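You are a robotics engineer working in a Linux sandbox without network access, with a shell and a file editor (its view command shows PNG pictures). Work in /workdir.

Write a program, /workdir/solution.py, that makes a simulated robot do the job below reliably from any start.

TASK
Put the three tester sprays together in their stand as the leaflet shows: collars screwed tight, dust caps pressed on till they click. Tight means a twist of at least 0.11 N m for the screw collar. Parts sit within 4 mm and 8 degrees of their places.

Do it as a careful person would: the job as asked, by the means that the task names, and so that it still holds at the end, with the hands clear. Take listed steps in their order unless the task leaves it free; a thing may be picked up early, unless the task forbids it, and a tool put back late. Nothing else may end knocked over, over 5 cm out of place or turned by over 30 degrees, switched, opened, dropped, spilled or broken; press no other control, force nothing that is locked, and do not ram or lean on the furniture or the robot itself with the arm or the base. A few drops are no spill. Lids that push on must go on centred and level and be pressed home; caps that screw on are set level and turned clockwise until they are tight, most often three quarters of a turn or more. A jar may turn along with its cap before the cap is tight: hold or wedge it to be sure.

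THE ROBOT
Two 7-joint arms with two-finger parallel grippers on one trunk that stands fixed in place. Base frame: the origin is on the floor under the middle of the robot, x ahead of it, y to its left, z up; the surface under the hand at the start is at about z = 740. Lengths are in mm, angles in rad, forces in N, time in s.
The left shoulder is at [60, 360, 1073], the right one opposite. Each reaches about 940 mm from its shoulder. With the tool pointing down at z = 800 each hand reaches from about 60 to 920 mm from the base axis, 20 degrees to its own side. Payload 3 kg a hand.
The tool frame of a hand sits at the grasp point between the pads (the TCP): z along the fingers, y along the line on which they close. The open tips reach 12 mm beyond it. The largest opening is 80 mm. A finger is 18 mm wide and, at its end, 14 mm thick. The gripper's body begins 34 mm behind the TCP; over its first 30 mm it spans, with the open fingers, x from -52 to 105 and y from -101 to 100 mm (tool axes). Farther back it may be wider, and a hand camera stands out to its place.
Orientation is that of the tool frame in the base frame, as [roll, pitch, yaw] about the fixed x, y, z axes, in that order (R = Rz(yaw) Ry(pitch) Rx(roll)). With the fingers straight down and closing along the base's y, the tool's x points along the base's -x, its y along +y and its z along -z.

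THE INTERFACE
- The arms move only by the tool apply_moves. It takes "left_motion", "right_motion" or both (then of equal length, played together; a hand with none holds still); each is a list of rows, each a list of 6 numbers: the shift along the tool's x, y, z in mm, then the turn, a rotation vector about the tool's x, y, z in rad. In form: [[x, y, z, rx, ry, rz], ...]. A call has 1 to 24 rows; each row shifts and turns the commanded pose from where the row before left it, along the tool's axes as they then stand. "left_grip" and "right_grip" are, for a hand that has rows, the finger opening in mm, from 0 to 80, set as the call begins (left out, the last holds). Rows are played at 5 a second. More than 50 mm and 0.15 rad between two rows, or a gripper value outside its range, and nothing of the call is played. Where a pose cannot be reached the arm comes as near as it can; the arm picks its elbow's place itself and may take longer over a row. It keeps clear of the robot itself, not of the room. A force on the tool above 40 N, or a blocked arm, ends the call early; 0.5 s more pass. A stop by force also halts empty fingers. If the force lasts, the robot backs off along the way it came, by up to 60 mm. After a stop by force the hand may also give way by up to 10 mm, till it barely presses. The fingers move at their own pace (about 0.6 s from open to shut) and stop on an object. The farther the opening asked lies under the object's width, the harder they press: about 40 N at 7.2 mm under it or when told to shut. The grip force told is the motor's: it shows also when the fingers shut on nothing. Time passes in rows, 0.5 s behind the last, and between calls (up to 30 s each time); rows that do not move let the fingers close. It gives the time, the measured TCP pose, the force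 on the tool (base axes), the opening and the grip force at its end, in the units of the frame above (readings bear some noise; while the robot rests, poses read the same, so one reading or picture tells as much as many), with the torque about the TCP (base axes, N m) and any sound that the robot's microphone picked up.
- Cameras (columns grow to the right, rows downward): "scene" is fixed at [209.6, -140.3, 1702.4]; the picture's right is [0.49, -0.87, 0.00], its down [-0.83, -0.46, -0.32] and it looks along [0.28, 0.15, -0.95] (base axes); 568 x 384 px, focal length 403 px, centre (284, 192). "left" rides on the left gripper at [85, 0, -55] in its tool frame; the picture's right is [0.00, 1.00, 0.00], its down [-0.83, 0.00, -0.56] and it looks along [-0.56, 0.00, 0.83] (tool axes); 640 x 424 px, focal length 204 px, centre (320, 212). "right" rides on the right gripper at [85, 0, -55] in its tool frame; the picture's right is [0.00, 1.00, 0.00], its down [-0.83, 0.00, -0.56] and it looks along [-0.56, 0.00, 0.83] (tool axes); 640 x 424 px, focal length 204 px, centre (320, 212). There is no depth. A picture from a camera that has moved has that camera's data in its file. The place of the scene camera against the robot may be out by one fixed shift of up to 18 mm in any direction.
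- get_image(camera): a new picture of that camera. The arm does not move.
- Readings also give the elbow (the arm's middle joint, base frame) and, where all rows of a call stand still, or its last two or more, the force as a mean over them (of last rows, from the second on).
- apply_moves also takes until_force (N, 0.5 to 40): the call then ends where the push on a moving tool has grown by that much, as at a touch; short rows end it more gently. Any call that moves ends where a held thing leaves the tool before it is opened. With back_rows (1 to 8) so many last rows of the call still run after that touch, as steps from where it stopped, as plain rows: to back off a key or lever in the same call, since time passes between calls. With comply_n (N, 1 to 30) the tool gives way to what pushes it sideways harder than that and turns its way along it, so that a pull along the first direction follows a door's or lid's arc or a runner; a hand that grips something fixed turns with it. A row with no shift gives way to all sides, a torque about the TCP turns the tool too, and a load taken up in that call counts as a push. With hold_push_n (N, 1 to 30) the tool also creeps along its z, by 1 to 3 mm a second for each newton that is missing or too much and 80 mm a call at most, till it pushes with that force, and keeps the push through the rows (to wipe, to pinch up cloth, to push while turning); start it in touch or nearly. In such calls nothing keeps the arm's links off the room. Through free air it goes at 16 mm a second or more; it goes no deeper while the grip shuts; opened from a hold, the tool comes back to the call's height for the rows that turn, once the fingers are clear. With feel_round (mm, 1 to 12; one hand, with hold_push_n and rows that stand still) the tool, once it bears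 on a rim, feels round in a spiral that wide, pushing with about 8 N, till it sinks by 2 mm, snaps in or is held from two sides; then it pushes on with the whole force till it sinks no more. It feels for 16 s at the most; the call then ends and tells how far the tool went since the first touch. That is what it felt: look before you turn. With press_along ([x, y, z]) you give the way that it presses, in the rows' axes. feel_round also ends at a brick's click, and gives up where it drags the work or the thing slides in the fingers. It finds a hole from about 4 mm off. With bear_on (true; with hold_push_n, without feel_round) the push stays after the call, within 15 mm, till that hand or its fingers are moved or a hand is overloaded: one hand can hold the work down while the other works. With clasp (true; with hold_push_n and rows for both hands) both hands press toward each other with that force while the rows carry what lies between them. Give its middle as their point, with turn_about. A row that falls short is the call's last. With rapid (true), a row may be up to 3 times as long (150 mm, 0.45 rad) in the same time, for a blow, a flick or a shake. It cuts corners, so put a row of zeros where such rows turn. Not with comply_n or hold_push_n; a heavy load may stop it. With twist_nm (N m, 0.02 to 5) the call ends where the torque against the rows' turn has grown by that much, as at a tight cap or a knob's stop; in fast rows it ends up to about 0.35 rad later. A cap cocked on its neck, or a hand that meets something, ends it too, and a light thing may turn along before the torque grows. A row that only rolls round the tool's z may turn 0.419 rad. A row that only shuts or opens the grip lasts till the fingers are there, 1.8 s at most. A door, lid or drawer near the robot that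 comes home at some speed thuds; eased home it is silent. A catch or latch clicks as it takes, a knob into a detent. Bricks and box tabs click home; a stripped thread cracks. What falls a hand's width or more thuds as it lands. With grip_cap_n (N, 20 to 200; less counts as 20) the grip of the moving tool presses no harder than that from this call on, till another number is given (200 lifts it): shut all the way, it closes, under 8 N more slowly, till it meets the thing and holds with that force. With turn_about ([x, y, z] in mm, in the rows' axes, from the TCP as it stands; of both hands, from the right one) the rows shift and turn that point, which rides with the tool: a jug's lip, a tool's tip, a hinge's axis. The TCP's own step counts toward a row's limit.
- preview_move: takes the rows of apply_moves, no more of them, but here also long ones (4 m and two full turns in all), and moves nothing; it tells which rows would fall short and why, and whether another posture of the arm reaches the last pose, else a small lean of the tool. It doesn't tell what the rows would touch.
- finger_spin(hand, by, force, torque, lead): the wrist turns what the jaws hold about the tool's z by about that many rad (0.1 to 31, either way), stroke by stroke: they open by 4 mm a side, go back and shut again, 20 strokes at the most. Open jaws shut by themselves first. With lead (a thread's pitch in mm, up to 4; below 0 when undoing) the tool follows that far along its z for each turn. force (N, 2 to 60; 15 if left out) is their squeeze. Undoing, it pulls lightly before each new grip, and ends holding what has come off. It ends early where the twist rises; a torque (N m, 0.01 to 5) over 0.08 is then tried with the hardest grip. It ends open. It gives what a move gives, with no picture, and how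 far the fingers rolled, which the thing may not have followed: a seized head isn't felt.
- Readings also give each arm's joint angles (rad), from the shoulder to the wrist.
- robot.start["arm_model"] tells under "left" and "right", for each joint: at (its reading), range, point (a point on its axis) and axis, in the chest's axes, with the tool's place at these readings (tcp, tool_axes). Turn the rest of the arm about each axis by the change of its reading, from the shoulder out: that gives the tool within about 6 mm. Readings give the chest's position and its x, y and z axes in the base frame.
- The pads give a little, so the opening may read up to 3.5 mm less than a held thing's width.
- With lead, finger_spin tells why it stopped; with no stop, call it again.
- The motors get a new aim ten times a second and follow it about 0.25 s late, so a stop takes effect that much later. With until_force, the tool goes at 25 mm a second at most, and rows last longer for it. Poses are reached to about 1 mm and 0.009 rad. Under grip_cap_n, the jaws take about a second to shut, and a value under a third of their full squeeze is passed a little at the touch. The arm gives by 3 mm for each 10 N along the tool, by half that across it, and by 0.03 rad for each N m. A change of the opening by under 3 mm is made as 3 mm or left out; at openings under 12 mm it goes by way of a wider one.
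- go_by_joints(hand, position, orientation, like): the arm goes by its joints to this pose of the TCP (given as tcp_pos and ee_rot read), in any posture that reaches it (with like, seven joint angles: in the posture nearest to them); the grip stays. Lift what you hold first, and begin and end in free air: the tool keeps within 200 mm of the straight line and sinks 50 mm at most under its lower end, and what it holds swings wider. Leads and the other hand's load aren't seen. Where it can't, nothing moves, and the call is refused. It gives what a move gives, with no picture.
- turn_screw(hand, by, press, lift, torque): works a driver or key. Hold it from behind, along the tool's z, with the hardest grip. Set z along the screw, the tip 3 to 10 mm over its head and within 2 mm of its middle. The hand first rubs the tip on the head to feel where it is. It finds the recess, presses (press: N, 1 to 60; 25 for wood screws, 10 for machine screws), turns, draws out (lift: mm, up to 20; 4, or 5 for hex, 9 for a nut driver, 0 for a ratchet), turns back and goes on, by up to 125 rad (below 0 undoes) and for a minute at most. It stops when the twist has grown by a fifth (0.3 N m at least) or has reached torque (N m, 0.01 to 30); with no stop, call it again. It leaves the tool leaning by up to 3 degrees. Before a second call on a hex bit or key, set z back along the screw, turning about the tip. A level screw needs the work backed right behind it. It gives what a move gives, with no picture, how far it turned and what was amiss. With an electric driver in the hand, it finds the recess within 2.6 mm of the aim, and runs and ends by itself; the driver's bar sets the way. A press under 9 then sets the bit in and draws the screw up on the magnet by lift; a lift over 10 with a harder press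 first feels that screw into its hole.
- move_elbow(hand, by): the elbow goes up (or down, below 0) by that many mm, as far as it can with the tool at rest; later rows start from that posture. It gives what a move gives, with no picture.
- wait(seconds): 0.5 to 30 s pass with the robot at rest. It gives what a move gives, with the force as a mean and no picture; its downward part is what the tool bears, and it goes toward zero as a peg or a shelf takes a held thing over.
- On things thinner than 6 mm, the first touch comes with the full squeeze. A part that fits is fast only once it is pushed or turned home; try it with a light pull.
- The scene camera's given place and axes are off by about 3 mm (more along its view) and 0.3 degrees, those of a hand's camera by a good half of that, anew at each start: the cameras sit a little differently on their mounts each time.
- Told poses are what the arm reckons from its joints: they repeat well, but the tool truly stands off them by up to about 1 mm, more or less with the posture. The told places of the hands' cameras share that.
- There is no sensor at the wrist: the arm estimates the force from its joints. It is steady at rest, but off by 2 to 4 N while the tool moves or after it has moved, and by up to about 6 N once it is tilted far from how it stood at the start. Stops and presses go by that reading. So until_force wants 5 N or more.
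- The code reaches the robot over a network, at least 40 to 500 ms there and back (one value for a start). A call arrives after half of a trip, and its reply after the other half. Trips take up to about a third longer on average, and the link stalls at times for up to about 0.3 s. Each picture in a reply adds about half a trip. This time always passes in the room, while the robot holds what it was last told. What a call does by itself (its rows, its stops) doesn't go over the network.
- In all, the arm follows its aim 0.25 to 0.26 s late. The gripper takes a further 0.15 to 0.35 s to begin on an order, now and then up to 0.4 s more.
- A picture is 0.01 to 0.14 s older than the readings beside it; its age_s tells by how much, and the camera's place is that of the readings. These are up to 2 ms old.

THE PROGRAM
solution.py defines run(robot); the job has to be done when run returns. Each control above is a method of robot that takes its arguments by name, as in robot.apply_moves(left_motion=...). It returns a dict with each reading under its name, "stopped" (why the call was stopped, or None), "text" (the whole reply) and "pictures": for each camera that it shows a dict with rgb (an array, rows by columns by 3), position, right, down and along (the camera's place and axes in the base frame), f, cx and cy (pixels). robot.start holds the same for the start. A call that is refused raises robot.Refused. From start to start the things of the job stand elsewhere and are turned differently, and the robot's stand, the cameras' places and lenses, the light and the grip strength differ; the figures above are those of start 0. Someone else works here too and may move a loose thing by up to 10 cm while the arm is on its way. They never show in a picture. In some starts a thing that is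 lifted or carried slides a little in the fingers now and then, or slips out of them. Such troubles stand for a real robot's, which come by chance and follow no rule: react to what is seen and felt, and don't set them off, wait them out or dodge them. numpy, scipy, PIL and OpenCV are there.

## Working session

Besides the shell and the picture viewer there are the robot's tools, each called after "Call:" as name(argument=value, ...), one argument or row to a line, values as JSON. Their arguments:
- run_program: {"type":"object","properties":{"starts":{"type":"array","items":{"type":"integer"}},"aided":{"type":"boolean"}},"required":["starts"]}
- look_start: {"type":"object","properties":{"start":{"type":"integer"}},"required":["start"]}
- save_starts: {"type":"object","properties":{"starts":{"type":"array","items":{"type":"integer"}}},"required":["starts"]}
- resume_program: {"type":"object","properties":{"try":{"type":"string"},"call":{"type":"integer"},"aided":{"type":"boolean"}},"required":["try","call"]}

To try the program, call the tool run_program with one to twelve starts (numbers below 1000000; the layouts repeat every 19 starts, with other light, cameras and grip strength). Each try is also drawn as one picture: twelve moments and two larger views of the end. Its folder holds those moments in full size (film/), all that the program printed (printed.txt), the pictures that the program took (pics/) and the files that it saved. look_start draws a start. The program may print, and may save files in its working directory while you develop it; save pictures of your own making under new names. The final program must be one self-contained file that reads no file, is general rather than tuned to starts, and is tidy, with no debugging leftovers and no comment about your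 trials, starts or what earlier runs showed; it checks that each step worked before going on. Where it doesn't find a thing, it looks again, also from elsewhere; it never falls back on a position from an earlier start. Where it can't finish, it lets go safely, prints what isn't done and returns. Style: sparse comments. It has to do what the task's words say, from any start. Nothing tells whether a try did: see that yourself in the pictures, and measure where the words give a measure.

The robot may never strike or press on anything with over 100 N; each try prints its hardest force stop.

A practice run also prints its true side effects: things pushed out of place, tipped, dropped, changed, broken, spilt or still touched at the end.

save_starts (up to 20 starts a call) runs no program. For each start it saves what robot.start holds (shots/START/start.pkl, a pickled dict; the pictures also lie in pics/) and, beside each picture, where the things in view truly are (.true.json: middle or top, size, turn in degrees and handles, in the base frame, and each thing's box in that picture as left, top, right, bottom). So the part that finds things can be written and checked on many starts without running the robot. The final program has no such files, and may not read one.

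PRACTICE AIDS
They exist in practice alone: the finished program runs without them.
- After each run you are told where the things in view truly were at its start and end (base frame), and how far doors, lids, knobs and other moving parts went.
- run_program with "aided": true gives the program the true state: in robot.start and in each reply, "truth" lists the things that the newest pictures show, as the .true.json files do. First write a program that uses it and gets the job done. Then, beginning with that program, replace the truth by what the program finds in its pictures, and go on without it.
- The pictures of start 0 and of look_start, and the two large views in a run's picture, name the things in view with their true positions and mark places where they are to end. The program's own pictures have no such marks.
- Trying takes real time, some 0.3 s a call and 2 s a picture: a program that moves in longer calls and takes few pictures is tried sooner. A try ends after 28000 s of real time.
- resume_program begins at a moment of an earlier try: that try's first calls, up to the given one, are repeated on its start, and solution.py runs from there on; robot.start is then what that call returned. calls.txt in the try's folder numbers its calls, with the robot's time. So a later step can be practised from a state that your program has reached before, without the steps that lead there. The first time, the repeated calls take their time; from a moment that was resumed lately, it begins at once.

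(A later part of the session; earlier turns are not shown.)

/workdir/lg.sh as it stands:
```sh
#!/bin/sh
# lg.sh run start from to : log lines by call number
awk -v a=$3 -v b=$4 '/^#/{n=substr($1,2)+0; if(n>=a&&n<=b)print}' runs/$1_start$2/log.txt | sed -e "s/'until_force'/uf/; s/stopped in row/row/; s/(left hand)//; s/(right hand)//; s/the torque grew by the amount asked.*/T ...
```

Call:
run_program(
  starts=[31,32,33,34,35,36,37,38,39,40],
  aided=false,
)

```text
start 31: the program ran to its end; ended at 724 s after 395 calls; force stops 0; side effects: none; picture: runs/023_start31/film.png
truly, at the start (base frame, mm): tester stand middle [610.0, -129.0, 758.0], turned -98.0 degrees; purple spray bottle middle [742.0, -312.0, 799.0], turned 46.0 degrees; mist pump middle [576.0, 129.0, 823.0], turned -110.0 degrees; green spray bottle middle [708.0, -43.0, 799.0], turned 88.0 degrees; mist pump middle [621.0, 112.0, 823.0], turned -110.0 degrees; orange spray bottle middle [644.0, -313.0, 799.0], turned -111.0 degrees; mist pump middle [666.0, 96.0, 823.0], turned -110.0 degrees; tester sign middle [489.0, -31.0, 767.0], turned -98.0 degrees; screw collar middle [503.0, -262.0, 752.0], turned -117.0 degrees; dust cap middle [458.0, 96.0, 756.0], turned 158.0 degrees; screw collar middle [390.0, -290.0, 752.0], turned 146.0 degrees; dust cap middle [388.0, 6.0, 756.0], turned 141.0 degrees; screw collar middle [496.0, -157.0, 752.0], turned 66.0 degrees; dust cap middle [423.0, -95.0, 756.0], turned -17.0 degrees; pump holder middle [621.0, 112.0, 801.0], turned -110.0 degrees; laundry bar carton middle [459.0, 215.0, 749.0], turned -90.0 degrees
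truly, at the end (base frame, mm): tester stand middle [611.0, -129.0, 758.0], turned -98.0 degrees; purple spray bottle middle [633.0, -52.0, 809.0], turned 83.0 degrees; mist pump middle [633.0, -53.0, 829.0], turned -99.0 degrees; green spray bottle middle [623.0, -131.0, 809.0], turned 83.0 degrees; mist pump middle [624.0, -131.0, 829.0], turned -100.0 degrees; orange spray bottle middle [612.0, -207.0, 809.0], turned -98.0 degrees; mist pump middle [612.0, -207.0, 829.0], turned -94.0 degrees; tester sign middle [583.0, -125.0, 767.0], turned -98.0 degrees; screw collar middle [633.0, -52.0, 869.0], turned -123.0 degrees; dust cap middle [612.0, -207.0, 889.0], turned 161.0 degrees; screw collar middle [623.0, -131.0, 869.0], turned 126.0 degrees; dust cap middle [623.0, -131.0, 889.0], turned 131.0 degrees; screw collar middle [612.0, -207.0, 869.0], turned 97.0 degrees; dust cap middle [633.0, -52.0, 889.0], turned -15.0 degrees; green mailer front wall middle [425.0, 495.0, 741.0], turned to 0.0 degrees (shut 90.0, open 0.0); green mailer left outer wall middle [509.0, 609.0, 741.0], turned to -0.0 degrees (shut 90.0, open 0.0)
truly, parts that move: green mailer left front ear turns from 90 (shut) to 0 (open) degrees: -0 at the start, -0 to -0 on the way, -0 at the end; green mailer front wall turns from 90 (shut) to 0 (open) degrees: 0 at the start, 0 to 0 on the way, 0 at the end; green mailer left outer wall turns from 90 (shut) to 0 (open) degrees: -0 at the start, -0 to -0 on the way, -0 at the end
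All parts are in place.

start 32: the program ran to its end; ended at 790 s after 372 calls; force stops 0; side effects: none; picture: runs/023_start32/film.png
truly, at the start (base frame, mm): tester stand middle [620.0, -102.0, 758.0], turned -96.0 degrees; purple spray bottle middle [456.0, -78.0, 799.0], turned -83.0 degrees; mist pump middle [568.0, 137.0, 823.0], turned -90.0 degrees; green spray bottle middle [400.0, -232.0, 799.0], turned -89.0 degrees; mist pump middle [616.0, 137.0, 823.0], turned -90.0 degrees; orange spray bottle middle [699.0, -281.0, 799.0], turned 75.0 degrees; mist pump middle [664.0, 138.0, 823.0], turned -90.0 degrees; tester sign middle [519.0, -90.0, 767.0], turned -93.0 degrees; screw collar middle [559.0, 58.0, 752.0], turned 161.0 degrees; dust cap middle [465.0, -266.0, 756.0], turned -32.0 degrees; screw collar middle [382.0, -134.0, 752.0], turned 132.0 degrees; dust cap middle [448.0, 149.0, 756.0], turned 86.0 degrees; screw collar middle [481.0, 89.0, 752.0], turned 120.0 degrees; dust cap middle [599.0, -318.0, 756.0], turned -124.0 degrees; pump holder middle [616.0, 137.0, 801.0], turned -90.0 degrees; cistern blocks carton middle [599.0, 215.0, 749.0], turned -90.0 degrees
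truly, at the end (base frame, mm): tester stand middle [621.0, -102.0, 758.0], turned -96.0 degrees; purple spray bottle middle [642.0, -25.0, 809.0], turned -95.0 degrees; mist pump middle [641.0, -26.0, 829.0], turned -100.0 degrees; green spray bottle middle [633.0, -103.0, 809.0], turned -94.0 degrees; mist pump middle [634.0, -104.0, 829.0], turned -94.0 degrees; orange spray bottle middle [626.0, -180.0, 809.0], turned 86.0 degrees; mist pump middle [627.0, -181.0, 829.0], turned -94.0 degrees; tester sign middle [593.0, -100.0, 767.0], turned -96.0 degrees; screw collar middle [626.0, -180.0, 869.0], turned 67.0 degrees; dust cap middle [642.0, -25.0, 889.0], turned -17.0 degrees; screw collar middle [642.0, -25.0, 869.0], turned 128.0 degrees; dust cap middle [626.0, -180.0, 889.0], turned 70.0 degrees; screw collar middle [633.0, -103.0, 869.0], turned 78.0 degrees; dust cap middle [633.0, -103.0, 889.0], turned -120.0 degrees; green mailer left front ear middle [426.0, 598.0, 741.0], turned to -0.0 degrees (shut 90.0, open 0.0); green mailer front wall middle [425.0, 495.0, 741.0], turned to 0.0 degrees (shut 90.0, open 0.0)
truly, parts that move: green mailer left front ear turns from 90 (shut) to 0 (open) degrees: -0 at the start, -0 to -0 on the way, -0 at the end; green mailer front wall turns from 90 (shut) to 0 (open) degrees: 0 at the start, 0 to 0 on the way, 0 at the end
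Trouble: the collar is not where it was.
All parts are in place.

start 33: the program ran to its end; ended at 809 s after 372 calls; force stops 0; side effects: none; picture: runs/023_start33/film.png
truly, at the start (base frame, mm): tester stand middle [655.0, -66.0, 758.0], turned -91.0 degrees; purple spray bottle middle [537.0, -273.0, 799.0], turned 116.0 degrees; mist pump middle [628.0, 105.0, 823.0], turned -85.0 degrees; green spray bottle middle [795.0, -299.0, 799.0], turned -144.0 degrees; mist pump middle [676.0, 109.0, 823.0], turned -85.0 degrees; orange spray bottle middle [487.0, -177.0, 799.0], turned 130.0 degrees; mist pump middle [724.0, 113.0, 823.0], turned -85.0 degrees; tester sign middle [527.0, -26.0, 767.0], turned -98.0 degrees; screw collar middle [771.0, 15.0, 752.0], turned 43.0 degrees; dust cap middle [626.0, -272.0, 756.0], turned 106.0 degrees; screw collar middle [553.0, 104.0, 752.0], turned -24.0 degrees; dust cap middle [564.0, -177.0, 756.0], turned 123.0 degrees; screw collar middle [630.0, 207.0, 752.0], turned -85.0 degrees; dust cap middle [432.0, -245.0, 756.0], turned -141.0 degrees; pump holder middle [676.0, 109.0, 801.0], turned -85.0 degrees; laundry bar carton middle [509.0, 265.0, 749.0], turned -90.0 degrees
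truly, at the end (base frame, mm): tester stand middle [656.0, -66.0, 758.0], turned -91.0 degrees; purple spray bottle middle [669.0, 11.0, 809.0], turned 90.0 degrees; green spray bottle middle [668.0, -66.0, 809.0], turned -90.0 degrees; orange spray bottle middle [666.0, -145.0, 809.0], turned 90.0 degrees; mist pump middle [666.0, -144.0, 829.0], turned -91.0 degrees; tester sign middle [628.0, -65.0, 767.0], turned -91.0 degrees; screw collar middle [668.0, -66.0, 869.0], turned 43.0 degrees; dust cap middle [666.0, -145.0, 889.0], turned 105.0 degrees; screw collar middle [669.0, 11.0, 869.0], turned -31.0 degrees; dust cap middle [669.0, 11.0, 889.0], turned 113.0 degrees; screw collar middle [666.0, -145.0, 869.0], turned -72.0 degrees; dust cap middle [668.0, -66.0, 889.0], turned -121.0 degrees; green mailer middle [559.0, 545.0, 741.0], turned -90.0 degrees; green mailer right outer wall middle [559.0, 432.0, 741.0], turned to -0.0 degrees (shut 90.0, open 0.0); green mailer right wall top middle [559.0, 398.0, 741.0], turned to 0.0 degrees (shut 90.0, open 0.0)
truly, parts that move: green mailer front wall turns from 90 (shut) to 0 (open) degrees: 0 at the start, 0 to 0 on the way, 0 at the end; green mailer left front ear turns from 90 (shut) to 0 (open) degrees: -0 at the start, -0 to -0 on the way, -0 at the end; green mailer right front ear turns from 90 (shut) to 0 (open) degrees: -0 at the start, -0 to -0 on the way, -0 at the end; green mailer right outer wall turns from 90 (shut) to 0 (open) degrees: -0 at the start, -0 to -0 on the way, -0 at the end; green mailer right wall top turns from 90 (shut) to 0 (open) degrees: 0 at the start, 0 to 0 on the way, 0 at the end; green mailer left outer wall turns from 90 (shut) to 0 (open) degrees: -0 at the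 start, -0 to -0 on the way, -0 at the end; green mailer right inner wall turns from 90 (shut) to 0 (open) degrees: 0 at the start, 0 to 0 on the way, 0 at the end
All parts are in place.

start 34: the program ran to its end; ended at 948 s after 577 calls; force stops 0; side effects: none; picture: runs/023_start34/film.png
truly, at the start (base frame, mm): tester stand middle [556.0, -46.0, 758.0], turned -89.0 degrees; purple spray bottle middle [670.0, -170.0, 799.0], turned -162.0 degrees; mist pump middle [549.0, 164.0, 823.0], turned -105.0 degrees; green spray bottle middle [599.0, -279.0, 799.0], turned 108.0 degrees; mist pump middle [595.0, 152.0, 823.0], turned -105.0 degrees; orange spray bottle middle [460.0, -207.0, 799.0], turned 69.0 degrees; mist pump middle [642.0, 140.0, 823.0], turned -105.0 degrees; tester sign middle [466.0, -14.0, 767.0], turned -86.0 degrees; screw collar middle [328.0, -80.0, 752.0], turned -18.0 degrees; dust cap middle [375.0, -13.0, 756.0], turned 40.0 degrees; screw collar middle [390.0, -206.0, 752.0], turned 139.0 degrees; dust cap middle [508.0, -274.0, 756.0], turned -38.0 degrees; screw collar middle [417.0, 106.0, 752.0], turned 37.0 degrees; dust cap middle [450.0, -292.0, 756.0], turned -24.0 degrees; pump holder middle [595.0, 152.0, 801.0], turned -105.0 degrees; cistern blocks carton middle [549.0, 265.0, 749.0], turned -90.0 degrees
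truly, at the end (base frame, mm): tester stand middle [556.0, -46.0, 758.0], turned -88.0 degrees; purple spray bottle middle [567.0, 32.0, 809.0], turned -88.0 degrees; green spray bottle middle [570.0, -46.0, 809.0], turned 92.0 degrees; orange spray bottle middle [571.0, -123.0, 809.0], turned 93.0 degrees; mist pump middle [571.0, -123.0, 829.0], turned -86.0 degrees; tester sign middle [529.0, -46.0, 767.0], turned -89.0 degrees; screw collar middle [571.0, -123.0, 869.0], turned -39.0 degrees; dust cap middle [567.0, 32.0, 889.0], turned 32.0 degrees; screw collar middle [567.0, 32.0, 869.0], turned 143.0 degrees; dust cap middle [570.0, -46.0, 889.0], turned -16.0 degrees; screw collar middle [570.0, -46.0, 869.0], turned 6.0 degrees; dust cap middle [571.0, -123.0, 889.0], turned -14.0 degrees; green mailer front wall middle [375.0, 545.0, 741.0], turned to 0.0 degrees (shut 90.0, open 0.0); green mailer left front ear middle [376.0, 648.0, 741.0], turned to -0.0 degrees (shut 90.0, open 0.0); green mailer middle [460.0, 545.0, 741.0], turned -90.0 degrees; green mailer right front ear middle [376.0, 442.0, 741.0], turned to -0.0 degrees (shut 90.0, open 0.0)
truly, parts that move: green mailer front wall turns from 90 (shut) to 0 (open) degrees: 0 at the start, 0 to 0 on the way, 0 at the end; green mailer left front ear turns from 90 (shut) to 0 (open) degrees: -0 at the start, -0 to -0 on the way, -0 at the end; green mailer right front ear turns from 90 (shut) to 0 (open) degrees: -0 at the start, -0 to -0 on the way, -0 at the end
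Trouble: the collar is not where it was.
Trouble: the cap did not reach its place.
All parts are in place.

start 35: the program ran to its end; ended at 718 s after 385 calls; force stops 0; side effects: none; picture: runs/023_start35/film.png
truly, at the start (base frame, mm): tester stand middle [699.0, 102.0, 758.0], turned -87.0 degrees; purple spray bottle middle [536.0, -99.0, 799.0], turned 85.0 degrees; mist pump middle [646.0, 319.0, 823.0], turned -86.0 degrees; green spray bottle middle [725.0, -114.0, 799.0], turned -76.0 degrees; mist pump middle [694.0, 322.0, 823.0], turned -86.0 degrees; orange spray bottle middle [648.0, -106.0, 799.0], turned 169.0 degrees; mist pump middle [742.0, 326.0, 823.0], turned -86.0 degrees; tester sign middle [577.0, 129.0, 767.0], turned -64.0 degrees; screw collar middle [565.0, 284.0, 752.0], turned 48.0 degrees; dust cap middle [793.0, -106.0, 756.0], turned -26.0 degrees; screw collar middle [819.0, 42.0, 752.0], turned 30.0 degrees; dust cap middle [483.0, -122.0, 756.0], turned -22.0 degrees; screw collar middle [802.0, 187.0, 752.0], turned -113.0 degrees; dust cap middle [499.0, 133.0, 756.0], turned -162.0 degrees; sign holder middle [577.0, 129.0, 749.0], turned 26.0 degrees; pump holder middle [694.0, 322.0, 801.0], turned -86.0 degrees
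truly, at the end (base frame, mm): tester stand middle [699.0, 102.0, 758.0], turned -87.0 degrees; purple spray bottle middle [708.0, 180.0, 809.0], turned 93.0 degrees; green spray bottle middle [712.0, 102.0, 809.0], turned -86.0 degrees; orange spray bottle middle [716.0, 25.0, 809.0], turned -87.0 degrees; mist pump middle [716.0, 25.0, 829.0], turned -87.0 degrees; tester sign middle [671.0, 100.0, 767.0], turned -87.0 degrees; screw collar middle [716.0, 25.0, 869.0], turned -43.0 degrees; dust cap middle [716.0, 25.0, 889.0], turned -12.0 degrees; screw collar middle [712.0, 102.0, 869.0], turned 74.0 degrees; dust cap middle [708.0, 180.0, 889.0], turned 1.0 degrees; screw collar middle [708.0, 180.0, 869.0], turned -147.0 degrees; dust cap middle [712.0, 102.0, 889.0], turned -179.0 degrees; green mailer right front ear middle [526.0, 592.0, 741.0], turned to -0.0 degrees (shut 90.0, open 0.0); green mailer front wall middle [525.0, 695.0, 741.0], turned to 0.0 degrees (shut 90.0, open 0.0); laundry bar carton middle [559.0, 415.0, 749.0], turned -90.0 degrees; green mailer right outer wall middle [609.0, 582.0, 741.0], turned to -0.0 degrees (shut 90.0, open 0.0)
truly, parts that move: green mailer right front ear turns from 90 (shut) to 0 (open) degrees: -0 at the start, -0 to -0 on the way, -0 at the end; green mailer front wall turns from 90 (shut) to 0 (open) degrees: 0 at the start, 0 to 0 on the way, 0 at the end; green mailer right outer wall turns from 90 (shut) to 0 (open) degrees: -0 at the start, -0 to -0 on the way, -0 at the end
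All parts are in place.

start 36: the program ran to its end; ended at 1452 s after 617 calls; force stops 0; side effects: none; picture: runs/023_start36/film.png
truly, at the start (base frame, mm): tester stand middle [725.0, 23.0, 758.0], turned -89.0 degrees; purple spray bottle middle [649.0, -252.0, 799.0], turned 168.0 degrees; mist pump middle [672.0, 192.0, 823.0], turned -90.0 degrees; green spray bottle middle [670.0, -157.0, 799.0], turned -20.0 degrees; mist pump middle [720.0, 192.0, 823.0], turned -90.0 degrees; orange spray bottle middle [514.0, -50.0, 799.0], turned 1.0 degrees; mist pump middle [768.0, 192.0, 823.0], turned -90.0 degrees; tester sign middle [612.0, -5.0, 767.0], turned -99.0 degrees; screw collar middle [572.0, 151.0, 752.0], turned 51.0 degrees; dust cap middle [840.0, 183.0, 756.0], turned 170.0 degrees; screw collar middle [592.0, 239.0, 752.0], turned -147.0 degrees; dust cap middle [541.0, -129.0, 756.0], turned -104.0 degrees; screw collar middle [840.0, 8.0, 752.0], turned -133.0 degrees; dust cap middle [516.0, -187.0, 756.0], turned -172.0 degrees; pump holder middle [720.0, 192.0, 801.0], turned -90.0 degrees; laundry bar carton middle [559.0, 315.0, 749.0], turned -90.0 degrees
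truly, at the end (base frame, mm): tester stand middle [725.0, 23.0, 758.0], turned -89.0 degrees; purple spray bottle middle [736.0, 101.0, 809.0], turned -88.0 degrees; green spray bottle middle [737.0, 24.0, 809.0], turned -88.0 degrees; orange spray bottle middle [739.0, -54.0, 809.0], turned -86.0 degrees; tester sign middle [698.0, 22.0, 767.0], turned -89.0 degrees; screw collar middle [737.0, 24.0, 869.0], turned 12.0 degrees; dust cap middle [736.0, 101.0, 889.0], turned 161.0 degrees; screw collar middle [739.0, -54.0, 869.0], turned -127.0 degrees; dust cap middle [739.0, -54.0, 889.0], turned -102.0 degrees; screw collar middle [736.0, 101.0, 869.0], turned -56.0 degrees; dust cap middle [737.0, 24.0, 889.0], turned -138.0 degrees; green mailer right front ear middle [526.0, 492.0, 741.0], turned to -0.0 degrees (shut 90.0, open 0.0); green mailer middle [610.0, 595.0, 741.0], turned -90.0 degrees; green mailer right outer wall middle [610.0, 481.0, 741.0], turned to -0.0 degrees (shut 90.0, open 0.0)
truly, parts that move: green mailer front wall turns from 90 (shut) to 0 (open) degrees: 0 at the start, 0 to 0 on the way, 0 at the end; green mailer right front ear turns from 90 (shut) to 0 (open) degrees: -0 at the start, -0 to -0 on the way, -0 at the end; green mailer right outer wall turns from 90 (shut) to 0 (open) degrees: -0 at the start, -0 to -0 on the way, -0 at the end; green mailer left front ear turns from 90 (shut) to 0 (open) degrees: -0 at the start, -0 to -0 on the way, -0 at the end
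Trouble: the right arm was stopped: stopped in row 14 (right hand): the held thing left the tool; the commanded pose is now the measured one.
Trouble: not found: orange, sign.
Trouble: not found: orange, sign.
Trouble: the orange has left the hand.
Trouble: the left arm fell short.
Trouble: the right arm was stopped: stopped in row 3 (right hand): the held thing left the tool; the commanded pose is now the measured one.
All parts are in place.

start 37: the program ran to its end; ended at 274 s after 118 calls; force stops 0; side effects: none; picture: runs/023_start37/film.png
truly, at the start (base frame, mm): tester stand middle [628.0, -12.0, 758.0], turned -88.0 degrees; purple spray bottle middle [496.0, -229.0, 799.0], turned -103.0 degrees; mist pump middle [564.0, 183.0, 823.0], turned -92.0 degrees; green spray bottle middle [681.0, -198.0, 799.0], turned -93.0 degrees; mist pump middle [612.0, 181.0, 823.0], turned -92.0 degrees; orange spray bottle middle [429.0, -160.0, 799.0], turned -81.0 degrees; mist pump middle [660.0, 179.0, 823.0], turned -92.0 degrees; tester sign middle [520.0, 32.0, 767.0], turned -89.0 degrees; screw collar middle [475.0, 224.0, 752.0], turned -106.0 degrees; dust cap middle [421.0, 204.0, 756.0], turned -123.0 degrees; screw collar middle [459.0, -77.0, 752.0], turned -154.0 degrees; dust cap middle [461.0, 100.0, 756.0], turned -113.0 degrees; screw collar middle [419.0, 5.0, 752.0], turned -66.0 degrees; dust cap middle [396.0, 86.0, 756.0], turned 117.0 degrees; pump holder middle [612.0, 181.0, 801.0], turned -92.0 degrees; tester spray leaflet middle [834.0, -46.0, 873.0], turned -92.0 degrees
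truly, at the end (base frame, mm): tester stand middle [628.0, -12.0, 758.0], turned -88.0 degrees; purple spray bottle middle [638.0, 67.0, 809.0], turned -88.0 degrees; mist pump middle [564.0, 183.0, 823.0], turned -92.0 degrees; green spray bottle middle [700.0, -123.0, 765.0], turned 169.0 degrees; mist pump middle [612.0, 181.0, 823.0], turned -92.0 degrees; orange spray bottle middle [643.0, -89.0, 809.0], turned -88.0 degrees; mist pump middle [660.0, 179.0, 823.0], turned -92.0 degrees; tester sign middle [520.0, 32.0, 767.0], turned -89.0 degrees; screw collar middle [475.0, 224.0, 752.0], turned -106.0 degrees; dust cap middle [421.0, 204.0, 756.0], turned -123.0 degrees; screw collar middle [459.0, -77.0, 752.0], turned -154.0 degrees; dust cap middle [461.0, 100.0, 756.0], turned -113.0 degrees; screw collar middle [419.0, 5.0, 752.0], turned -66.0 degrees; dust cap middle [396.0, 86.0, 756.0], turned 117.0 degrees; green mailer front wall middle [425.0, 595.0, 741.0], turned to 0.0 degrees (shut 90.0, open 0.0); green mailer right front ear middle [426.0, 492.0, 741.0], turned to -0.0 degrees (shut 90.0, open 0.0)
truly, parts that move: green mailer front wall turns from 90 (shut) to 0 (open) degrees: 0 at the start, 0 to 0 on the way, 0 at the end; green mailer right front ear turns from 90 (shut) to 0 (open) degrees: -0 at the start, -0 to -0 on the way, -0 at the end
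Trouble: the right arm was stopped: stopped in row 2 (right hand): the held thing left the tool; the commanded pose is now the measured one.
Trouble: no way to take the green to its place.
Trouble: no way to take the green to its place.
Trouble: no way to take the green to its place.
Not done: 1 x green, 1 x sign, 3 x cap, 3 x collar, 3 x pump

start 38: the program ran to its end; ended at 765 s after 342 calls; force stops 0; side effects: none; picture: runs/023_start38/film.png
truly, at the start (base frame, mm): tester stand middle [631.0, 16.0, 758.0], turned 87.0 degrees; purple spray bottle middle [341.0, -138.0, 799.0], turned 78.0 degrees; mist pump middle [553.0, 234.0, 823.0], turned -91.0 degrees; green spray bottle middle [376.0, -37.0, 799.0], turned -89.0 degrees; mist pump middle [601.0, 233.0, 823.0], turned -91.0 degrees; orange spray bottle middle [466.0, -210.0, 799.0], turned 98.0 degrees; mist pump middle [649.0, 231.0, 823.0], turned -91.0 degrees; tester sign middle [446.0, 23.0, 767.0], turned -96.0 degrees; screw collar middle [373.0, 123.0, 752.0], turned -48.0 degrees; dust cap middle [506.0, -23.0, 756.0], turned 160.0 degrees; screw collar middle [364.0, 218.0, 752.0], turned 85.0 degrees; dust cap middle [531.0, -132.0, 756.0], turned 21.0 degrees; screw collar middle [471.0, -107.0, 752.0], turned -121.0 degrees; dust cap middle [510.0, 79.0, 756.0], turned 140.0 degrees; pump holder middle [601.0, 233.0, 801.0], turned -91.0 degrees; cistern blocks carton middle [549.0, 315.0, 749.0], turned -90.0 degrees
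truly, at the end (base frame, mm): tester stand middle [630.0, 16.0, 758.0], turned 86.0 degrees; purple spray bottle middle [612.0, -61.0, 809.0], turned 87.0 degrees; green spray bottle middle [617.0, 17.0, 809.0], turned -94.0 degrees; orange spray bottle middle [623.0, 94.0, 809.0], turned 87.0 degrees; tester sign middle [657.0, 14.0, 767.0], turned -94.0 degrees; screw collar middle [617.0, 17.0, 869.0], turned -68.0 degrees; dust cap middle [612.0, -61.0, 889.0], turned 156.0 degrees; screw collar middle [623.0, 94.0, 869.0], turned 52.0 degrees; dust cap middle [623.0, 94.0, 889.0], turned 8.0 degrees; screw collar middle [612.0, -62.0, 869.0], turned -132.0 degrees; dust cap middle [617.0, 17.0, 889.0], turned 126.0 degrees; green mailer front wall middle [375.0, 595.0, 741.0], turned to 0.0 degrees (shut 90.0, open 0.0); green mailer right front ear middle [376.0, 492.0, 741.0], turned to -0.0 degrees (shut 90.0, open 0.0); green mailer left front ear middle [376.0, 698.0, 741.0], turned to -0.0 degrees (shut 90.0, open 0.0); green mailer middle [459.0, 595.0, 741.0], turned -90.0 degrees; green mailer right outer wall middle [459.0, 482.0, 741.0], turned to -0.0 degrees (shut 90.0, open 0.0)
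truly, parts that move: green mailer front wall turns from 90 (shut) to 0 (open) degrees: 0 at the start, 0 to 0 on the way, 0 at the end; green mailer right front ear turns from 90 (shut) to 0 (open) degrees: -0 at the start, -0 to -0 on the way, -0 at the end; green mailer left front ear turns from 90 (shut) to 0 (open) degrees: -0 at the start, -0 to -0 on the way, -0 at the end; green mailer right outer wall turns from 90 (shut) to 0 (open) degrees: -0 at the start, -0 to -0 on the way, -0 at the end
All parts are in place.

start 39: the program ran to its end; ended at 776 s after 375 calls; force stops 0; side effects: none; picture: runs/023_start39/film.png
truly, at the start (base frame, mm): tester stand middle [717.0, -25.0, 758.0], turned -94.0 degrees; purple spray bottle middle [836.0, -93.0, 799.0], turned -75.0 degrees; mist pump middle [682.0, 160.0, 823.0], turned -100.0 degrees; green spray bottle middle [572.0, -198.0, 799.0], turned 100.0 degrees; mist pump middle [729.0, 152.0, 823.0], turned -100.0 degrees; orange spray bottle middle [540.0, -20.0, 799.0], turned -94.0 degrees; mist pump middle [777.0, 143.0, 823.0], turned -100.0 degrees; tester sign middle [606.0, -21.0, 767.0], turned -100.0 degrees; screw collar middle [482.0, -61.0, 752.0], turned -28.0 degrees; dust cap middle [513.0, -178.0, 756.0], turned 93.0 degrees; screw collar middle [638.0, -207.0, 752.0], turned 179.0 degrees; dust cap middle [753.0, -273.0, 756.0], turned -93.0 degrees; screw collar middle [493.0, 198.0, 752.0], turned -16.0 degrees; dust cap middle [517.0, 100.0, 756.0], turned 98.0 degrees; laundry bar carton middle [559.0, 265.0, 749.0], turned -90.0 degrees; sign holder middle [606.0, -21.0, 749.0], turned -10.0 degrees
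truly, at the end (base frame, mm): tester stand middle [717.0, -25.0, 758.0], turned -94.0 degrees; purple spray bottle middle [735.0, 52.0, 809.0], turned -93.0 degrees; green spray bottle middle [730.0, -26.0, 809.0], turned 87.0 degrees; mist pump middle [730.0, -26.0, 829.0], turned -94.0 degrees; orange spray bottle middle [724.0, -103.0, 809.0], turned -93.0 degrees; mist pump middle [723.0, -103.0, 829.0], turned -94.0 degrees; tester sign middle [689.0, -23.0, 767.0], turned -94.0 degrees; screw collar middle [730.0, -26.0, 869.0], turned -48.0 degrees; dust cap middle [730.0, -26.0, 889.0], turned 100.0 degrees; screw collar middle [724.0, -103.0, 869.0], turned -172.0 degrees; dust cap middle [724.0, -103.0, 889.0], turned -87.0 degrees; screw collar middle [735.0, 52.0, 869.0], turned -58.0 degrees; dust cap middle [735.0, 52.0, 889.0], turned 104.0 degrees; green mailer front wall middle [525.0, 545.0, 741.0], turned to 0.0 degrees (shut 90.0, open 0.0); green mailer right front ear middle [526.0, 442.0, 741.0], turned to -0.0 degrees (shut 90.0, open 0.0); green mailer middle [609.0, 545.0, 741.0], turned -90.0 degrees
truly, parts that move: green mailer front wall turns from 90 (shut) to 0 (open) degrees: 0 at the start, 0 to 0 on the way, 0 at the end; green mailer left front ear turns from 90 (shut) to 0 (open) degrees: -0 at the start, -0 to -0 on the way, -0 at the end; green mailer left outer wall turns from 90 (shut) to 0 (open) degrees: -0 at the start, -0 to -0 on the way, -0 at the end; green mailer right front ear turns from 90 (shut) to 0 (open) degrees: -0 at the start, -0 to -0 on the way, -0 at the end; green mailer right inner wall turns from 90 (shut) to 0 (open) degrees: 0 at the start, 0 to 0 on the way, 0 at the end
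Trouble: the cap is not where it was.
All parts are in place.

start 40: the program ran to its end; ended at 1238 s after 647 calls; force stops 0; side effects: none; picture: runs/023_start40/film.png
truly, at the start (base frame, mm): tester stand middle [655.0, -72.0, 758.0], turned -92.0 degrees; purple spray bottle middle [731.0, -237.0, 799.0], turned -109.0 degrees; mist pump middle [672.0, 103.0, 823.0], turned -91.0 degrees; green spray bottle middle [758.0, 23.0, 799.0], turned 175.0 degrees; mist pump middle [720.0, 102.0, 823.0], turned -91.0 degrees; orange spray bottle middle [440.0, -182.0, 799.0], turned -79.0 degrees; mist pump middle [768.0, 101.0, 823.0], turned -91.0 degrees; tester sign middle [522.0, -18.0, 767.0], turned -92.0 degrees; screw collar middle [584.0, 174.0, 752.0], turned -54.0 degrees; dust cap middle [546.0, -240.0, 756.0], turned 117.0 degrees; screw collar middle [460.0, 53.0, 752.0], turned -29.0 degrees; dust cap middle [769.0, -154.0, 756.0], turned -42.0 degrees; screw collar middle [767.0, 174.0, 752.0], turned 116.0 degrees; dust cap middle [482.0, -255.0, 756.0], turned -153.0 degrees; laundry bar carton middle [509.0, 265.0, 749.0], turned -90.0 degrees; cistern blocks carton middle [649.0, 265.0, 749.0], turned -90.0 degrees
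truly, at the end (base frame, mm): tester stand middle [656.0, -72.0, 758.0], turned -92.0 degrees; purple spray bottle middle [671.0, 5.0, 809.0], turned -91.0 degrees; green spray bottle middle [668.0, -72.0, 809.0], turned 89.0 degrees; orange spray bottle middle [666.0, -150.0, 809.0], turned -89.0 degrees; tester sign middle [628.0, -72.0, 767.0], turned -92.0 degrees; screw collar middle [671.0, 5.0, 869.0], turned -101.0 degrees; dust cap middle [666.0, -150.0, 889.0], turned 115.0 degrees; screw collar middle [668.0, -72.0, 869.0], turned -37.0 degrees; dust cap middle [671.0, 5.0, 889.0], turned -44.0 degrees; screw collar middle [666.0, -150.0, 869.0], turned -175.0 degrees; dust cap middle [668.0, -72.0, 889.0], turned -146.0 degrees; green mailer front wall middle [475.0, 545.0, 741.0], turned to 0.0 degrees (shut 90.0, open 0.0); green mailer right front ear middle [476.0, 442.0, 741.0], turned to -0.0 degrees (shut 90.0, open 0.0); green mailer middle [560.0, 545.0, 741.0], turned -90.0 degrees; green mailer right outer wall middle [560.0, 431.0, 741.0], turned to -0.0 degrees (shut 90.0, open 0.0); green mailer right wall top middle [560.0, 397.0, 741.0], turned to 0.0 degrees (shut 90.0, open 0.0)
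truly, parts that move: green mailer front wall turns from 90 (shut) to 0 (open) degrees: 0 at the start, 0 to 0 on the way, 0 at the end; green mailer left front ear turns from 90 (shut) to 0 (open) degrees: -0 at the start, -0 to -0 on the way, -0 at the end; green mailer right front ear turns from 90 (shut) to 0 (open) degrees: -0 at the start, -0 to -0 on the way, -0 at the end; green mailer right outer wall turns from 90 (shut) to 0 (open) degrees: -0 at the start, -0 to -0 on the way, -0 at the end; green mailer right wall top turns from 90 (shut) to 0 (open) degrees: 0 at the start, 0 to 0 on the way, 0 at the end
Trouble: the purple did not reach its place.
Trouble: the purple has left the hand.
Trouble: the right arm was stopped: stopped in row 2 (right hand): the held thing left the tool; the commanded pose is now the measured one.
All parts are in place.
```

```bash
cd /workdir; for s in 36 37 40; do echo == $s; grep -E "PICK|TROUBLE|FALLEN|EXAMINE|SET_DOWN|left the tool|thud|SURVEY" runs/023_start$s/log.txt | cut -c1-165 | sed 's/real [0-9]*//' | awk '/PICK (pump |cap|collar|sign)/{if(!p)next} {print} /TROUBLE/{p=1} /PICK/{p=0}' | head -42; done
```

```text
== 36
#0 0s SURVEY  
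#77 151s PICK green right cost 5 at [ 669. -156.  740.] yaw 69 pitch 0 to [737.  24. 750.] seat 
#94 186s PICK purple right cost 1 at [ 648. -252.  740.] yaw -13 pitch 0 to [ 615. -165.  740.] spot 
#109 211s PICK purple left cost 5 at [ 616. -165.  740.] yaw -13 pitch 0 to [736. 101. 750.] seat 
#126 248s PICK orange right cost 3 at [513. -49. 740.] yaw 1 pitch 0 to [739. -57. 750.] seat 
#135 270s     r 16 {} [726.8 -56.6 918.1] yaw -1.639 F [-2.4 0.4 0.0] Mz -0.02 op 0.00 stopped in row 14 (right hand): the held thing left the tool; the commanded po
#135 270s TROUBLE in place the right arm was stopped: stopped in row 14 (right hand): the held thing left the tool; the commanded pose is now the measured one
#138 275s SURVEY  
#151 298s   FALLEN orange 6 NONE
#164 340s   FALLEN orange 12 NONE
#164 340s TROUBLE in survey not found: orange, sign
#167 374s SURVEY  
#180 396s   FALLEN orange 6 NONE
#193 439s   FALLEN orange 12 NONE
#193 439s TROUBLE in survey not found: orange, sign
#196 472s SURVEY  
#209 494s   FALLEN orange 6 NONE
#222 538s   FALLEN orange 12 [681.2 -63.5 753.1] tilt 60 
#222 538s EXAMINE orange 
#226 577s   FALLEN orange 14 [681.1 -63.5 753.4] tilt 60 
#226 577s PICK orange right cost 6 at [681. -63. 753.] yaw -1 pitch 0 to [ 630. -150.  740.] spot 
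#240 634s EXAMINE orange 
#244 640s   FALLEN orange 2 [626.8 -150.3 740.0] tilt 0 
#244 640s PICK orange right cost 2 at [ 627. -150.  740.] yaw -10 pitch 0 to [738. -54. 750.] seat 
#253 664s TROUBLE in place the orange has left the hand
#255 668s SET_DOWN  
#259 678s SURVEY  
#272 700s   FALLEN orange 6 [623.9 -152.0 740.0] tilt 0 
#272 700s EXAMINE orange 
#277 732s   FALLEN orange 8 [624.2 -152.3 740.0] tilt 0 
#277 732s PICK orange right cost 2 at [ 624. -152.  740.] yaw -3 pitch 0 to [739. -54. 750.] seat 
#321 842s TROUBLE in place the left arm fell short
#323 844s SURVEY  
#346 895s PICK pump left cost 13 at [766. 193. 754.] yaw -22 pitch 10 to [739. -55. 760.] seat 
#598 1414s     r 3 {} [700.2 -67.2 805.1] yaw 1.574 F [-2.0 3.2 1.6] Mz -0.19 op 0.00 stopped in row 3 (right hand): the held thing left the tool; the commanded pose
#598 1414s TROUBLE in sink the right arm was stopped: stopped in row 3 (right hand): the held thing left the tool; the commanded pose is now the measured one
#598 1414s TROUBLE in place the right arm was stopped: stopped in row 3 (right hand): the held thing left the tool; the commanded pose is now the measured one
#601 1419s SURVEY  
== 37
#0 0s SURVEY  
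#14 24s PICK green right cost 2 at [ 681. -197.  740.] yaw 2 pitch 0 to [640. -11. 750.] seat 
#22 58s     r 2 {} [681.9 -196.1 857.7] yaw 3.101 F [0.8 -0.8 1.1] Mz -0.12 op 39.70 stopped in row 2 (right hand): the held thing left the tool; the commanded pose 
#22 58s TROUBLE in pick the right arm was stopped: stopped in row 2 (right hand): the held thing left the tool; the commanded pose is now the measured one
#24 60s     r 11 {} [681.1 -195.7 929.5] yaw 3.101 F [0.4 -1.1 0.3] Mz 0.02 op 0.00 stopped in row 4 (right hand): the held thing left the tool; the commanded pose i
#24 60s SET_DOWN  
#28 72s SURVEY  
#42 94s   FALLEN green 6 [688.9 -180.9 764.3] tilt 89 
#42 94s EXAMINE green 
#47 125s   FALLEN green 8 [689.8 -180.9 762.9] tilt 89 
#47 125s PICK purple right cost 2 at [ 496. -229.  740.] yaw 81 pitch 0 to [637.  67. 750.] seat 
#66 177s PICK orange right cost 1 at [ 429. -160.  740.] yaw 12 pitch 0 to [645. -89. 750.] seat 
#85 212s SURVEY  
#101 241s SURVEY  
== 40
#0 0s SURVEY  
#48 112s PICK green left cost 5 at [755.  22. 740.] yaw 84 pitch 0 to [667. -72. 750.] seat 
#63 141s PICK purple right cost 3 at [ 729. -237.  740.] yaw 70 pitch 0 to [670.   5. 750.] seat 
#154 259s TROUBLE in sink the purple did not reach its place
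#154 259s TROUBLE in place the purple did not reach its place
#156 263s SURVEY  
#220 357s PICK purple right cost 2 at [672.  12. 750.] yaw 88 pitch 0 to [671.   5. 750.] seat 
#229 373s TROUBLE in place the purple has left the hand
#231 377s SET_DOWN  
#235 387s SURVEY  
#248 409s   FALLEN purple 6 [612.5 -271.6 740.0] tilt 0 
#248 409s EXAMINE purple 
#253 437s   FALLEN purple 8 [614.3 -271.6 740.0] tilt 0 
#253 437s PICK purple right cost 1 at [ 614. -272.  740.] yaw 4 pitch 0 to [669.   6. 750.] seat 
#271 488s PICK orange right cost 2 at [ 438. -182.  740.] yaw 103 pitch 0 to [ 666. -151.  750.] seat 
#604 1156s     r 2 {} [518.4 -104.9 816.5] yaw 1.529 F [1.0 2.9 2.0] Mz -0.51 op 0.00 stopped in row 2 (right hand): the held thing left the tool; the commanded pose
#604 1156s TROUBLE in pick the right arm was stopped: stopped in row 2 (right hand): the held thing left the tool; the commanded pose is now the measured one
#607 1161s SURVEY  
#620 1185s PICK sign right cost 13 at [521. -20. 750.] yaw -92 pitch -72 to [627. -71. 750.] seat 
```

View /workdir/runs/023_start37/film.png

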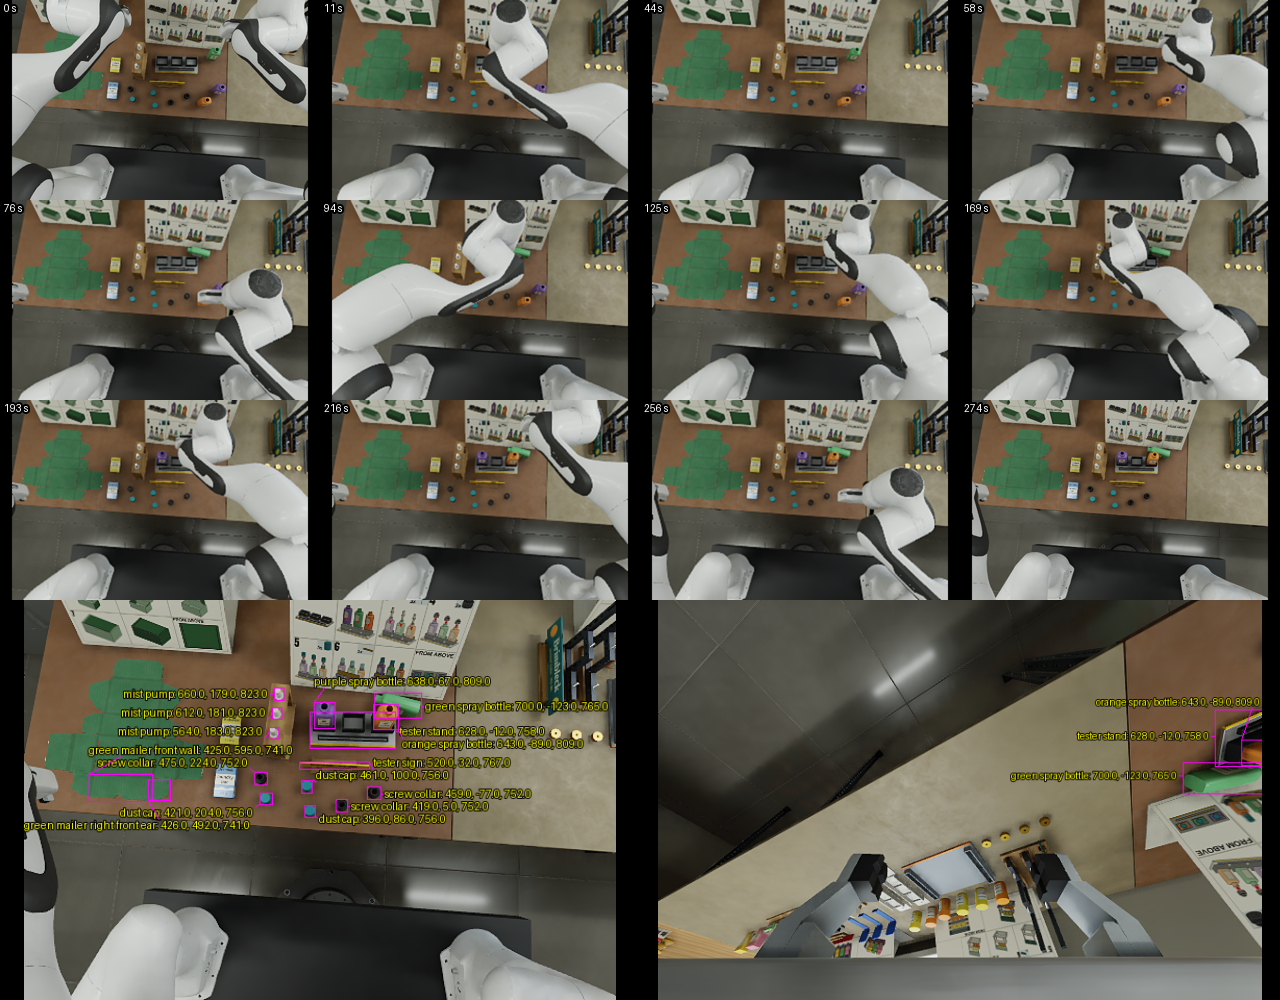

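```bash
cd /workdir && ./lg.sh 023 40 63 92 150; echo ...;  ./lg.sh 023 40 140 157 150; echo ...; ./lg.sh 023 40 168 234 150 | grep -v "locate \(cap\|collar\|sign\|pump\)" | awk 'NR<14 || NR>22' | head -60
```

```text
#63 141s   locate green 1 True n 158 sh 0.93 0.94 d [-0.0 -0.2] -0.6 at [667.0 -73.2 750.0] 
#63 141s PICK purple right cost 3 at [ 729. -237.  740.] yaw 70 pitch 0 to [670.   5. 750.] seat real 237
#65 150s     r 15 {'grip': 58.0} [729.3 -238.1 893.5] yaw 2.953 F [0.3 1.7 0.7] Mz -0.02 op 57.90 
#66 150s   locate purple 1 True n 176 sh 0.91 0.91 d [0.0 0.3] 0.1 at [729.2 -236.8 740.0] 
#68 154s   locate purple 2 True n 344 sh 0.88 0.86 d [2.1 -0.3] 2.7 at [731.3 -237.1 740.0] 
#70 159s     r 10 {uf: 8} [730.1 -237.0 828.9] yaw -1.878 F [1.2 -0.1 -0.1] Mz 0.12 op 57.90 
#71 161s     r 1 {'grip': 0.0} [730.0 -237.1 829.0] yaw -1.878 F [1.6 -0.1 -0.3] Mz 0.13 op 35.70 
#72 162s PLACE purple real 260
#74 166s   inhand purple n 81 sh 0.35 dfoot [-0.0 0.0 -0.0] dpitch -0.0 before  after 
#74 166s   locate stand 1 True n 572 sh 0.87 0.87 d [1.6 -0.7] 0.5 at [656.1 -73.0 740.0] 
#76 168s   inhand purple n 69 sh 0.30 dfoot [0.0 0.0 -0.0] dpitch 0.0 before  after 
#76 168s   locate stand 2 True n 1011 sh 0.91 0.88 d [-0.0 -0.0] 0.0 at [656.1 -73.0 740.0] 
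#76 168s SINK  real 276
#79 173s     r 14 {uf: 6} [671.0 0.2 864.8] yaw -1.602 F [2.0 1.7 -0.1] Mz -0.01 op 35.70 row 5 : TOUCH
#82 177s     r 12 {uf: 6} [673.5 1.6 864.4] yaw -1.611 F [2.4 0.7 -0.1] Mz 0.04 op 35.70 row 3 : TOUCH
#85 180s     r 12 {uf: 6} [671.5 -2.0 864.4] yaw -1.602 F [1.0 2.5 -0.5] Mz 0.09 op 35.70 row 3 : TOUCH
#88 184s     r 12 {uf: 6} [670.1 2.3 864.1] yaw -1.602 F [0.6 0.7 -0.1] Mz 0.12 op 35.70 row 3 : TOUCH
#92 188s     r 12 {uf: 6} [668.8 -1.2 864.5] yaw -1.602 F [-0.6 0.5 0.7] Mz -0.02 op 35.70 row 3 : TOUCH
...
#140 243s     r 12 {uf: 6} [676.5 -1.7 865.6] yaw -1.602 F [0.3 2.1 -0.1] Mz 0.04 op 35.70 row 2 : TOUCH
#144 248s     r 12 {uf: 6} [666.0 -2.4 865.4] yaw -1.602 F [-0.2 1.2 0.3] Mz 0.08 op 35.70 row 3 : TOUCH
#147 251s     r 12 {uf: 6} [672.0 2.1 863.5] yaw -1.602 F [0.7 1.2 1.2] Mz 0.01 op 35.70 row 3 : TOUCH
#150 255s     r 12 {uf: 6} [678.3 2.1 865.9] yaw -1.611 F [0.7 1.1 0.9] Mz -0.05 op 35.70 row 3 : TOUCH
#153 258s     r 12 {uf: 6} [668.8 -5.7 864.1] yaw -1.602 F [1.1 0.6 0.3] Mz 0.05 op 35.70 row 3 : TOUCH
#154 259s TROUBLE in sink the purple did not reach its place
#154 259s TROUBLE in place the purple did not reach its place
#154 259s WITHDRAW  real 445
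#156 263s SURVEY  real 453
...
#168 286s     l 10 {'grip': 80.0} [559.1 -0.1 1045.4] yaw 2.087 F [-1.1 2.1 -0.8] Mz 0.10 op 79.70 
#169 286s   locate orange 6 True n 236 sh 0.67 0.78 d [-0.4 -0.4] -0.4 at [437.5 -181.4 740.0] 
#169 286s   locate stand 6 True n 3476 sh 0.69 0.69 d [-1.8 0.9] 0.2 at [654.3 -72.1 740.0] 
#169 286s PLACE purple real 502
#172 298s   inhand purple n 69 sh 0.30 dfoot [-0.0 0.0 -0.0] dpitch -0.0 before  after 
#172 298s   locate stand 1 True n 672 sh 0.91 0.91 d [2.2 -0.8] -0.2 at [656.4 -72.9 740.0] 
#174 301s   inhand purple n 66 sh 0.28 dfoot [-0.0 0.0 0.0] dpitch -0.0 before  after 
#174 301s   locate stand 2 True n 1127 sh 0.92 0.88 d [-0.1 0.0] 0.0 at [656.4 -72.9 740.0] 
#174 301s SINK  real 528
#177 306s     r 14 {uf: 6} [671.3 5.1 863.1] yaw -1.609 F [1.4 1.2 0.4] Mz 0.02 op 35.70 row 5 : TOUCH
#181 310s     r 12 {uf: 6} [673.4 4.5 863.1] yaw -1.601 F [1.5 1.8 1.0] Mz -0.01 op 35.70 row 3 : TOUCH
#184 314s     r 12 {uf: 6} [671.3 7.5 862.8] yaw -1.601 F [1.8 1.4 0.5] Mz 0.14 op 35.70 row 3 : TOUCH
#188 318s     r 12 {uf: 6} [669.7 2.3 863.2] yaw -1.599 F [1.9 1.1 1.0] Mz -0.04 op 35.70 row 3 : TOUCH
#218 355s     r 1 {'grip': 45.0} [671.9 10.5 840.4] yaw -1.607 F [2.0 2.0 1.8] Mz 0.05 op 44.60 
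#220 357s   locate purple 1 True n 92 sh 0.55 0.56 d [0.9 -0.0] 4.0 at [672.5 11.6 750.0] 
#220 357s PICK purple right cost 2 at [672.  12. 750.] yaw 88 pitch 0 to [671.   5. 750.] seat real 612
#221 361s     r 12 {'grip': 58.0} [671.9 11.6 904.4] yaw -2.995 F [-0.1 2.5 0.2] Mz -0.09 op 57.80 
#222 361s   locate purple 1 True n 165 sh 1.00 1.00 d [-1.8 -6.2] -0.1 at [669.8 5.5 750.0] 
#224 365s   locate purple 2 True n 324 sh 0.93 0.89 d [2.0 0.2] 0.4 at [671.8 5.7 750.0] 
#225 368s     r 10 {uf: 8} [670.3 5.2 838.2] yaw -1.597 F [1.2 0.3 0.7] Mz 0.00 op 57.80 
#226 370s     r 1 {'grip': 0.0} [670.3 5.3 838.3] yaw -1.597 F [1.3 0.4 0.7] Mz -0.01 op 35.80 
#227 371s PLACE purple real 626
#229 373s TROUBLE in place the purple has left the hand
#229 373s WITHDRAW  real 630
#231 377s SET_DOWN  real 636
#233 384s     r 10 {uf: 6} [614.5 -270.1 858.7] yaw -3.065 F [0.4 1.0 -0.2] Mz 0.01 op 22.20 row 3 : TOUCH
#234 385s     r 1 {'grip': 45.0} [614.5 -270.1 858.7] yaw -3.065 F [0.5 1.0 0.1] Mz 0.02 op 45.30 
```

```bash
cd /workdir && export OMP_NUM_THREADS=1 && python3 rv.py 023_start40 68 74 76 174 229 220
```

```text
(no output)
```

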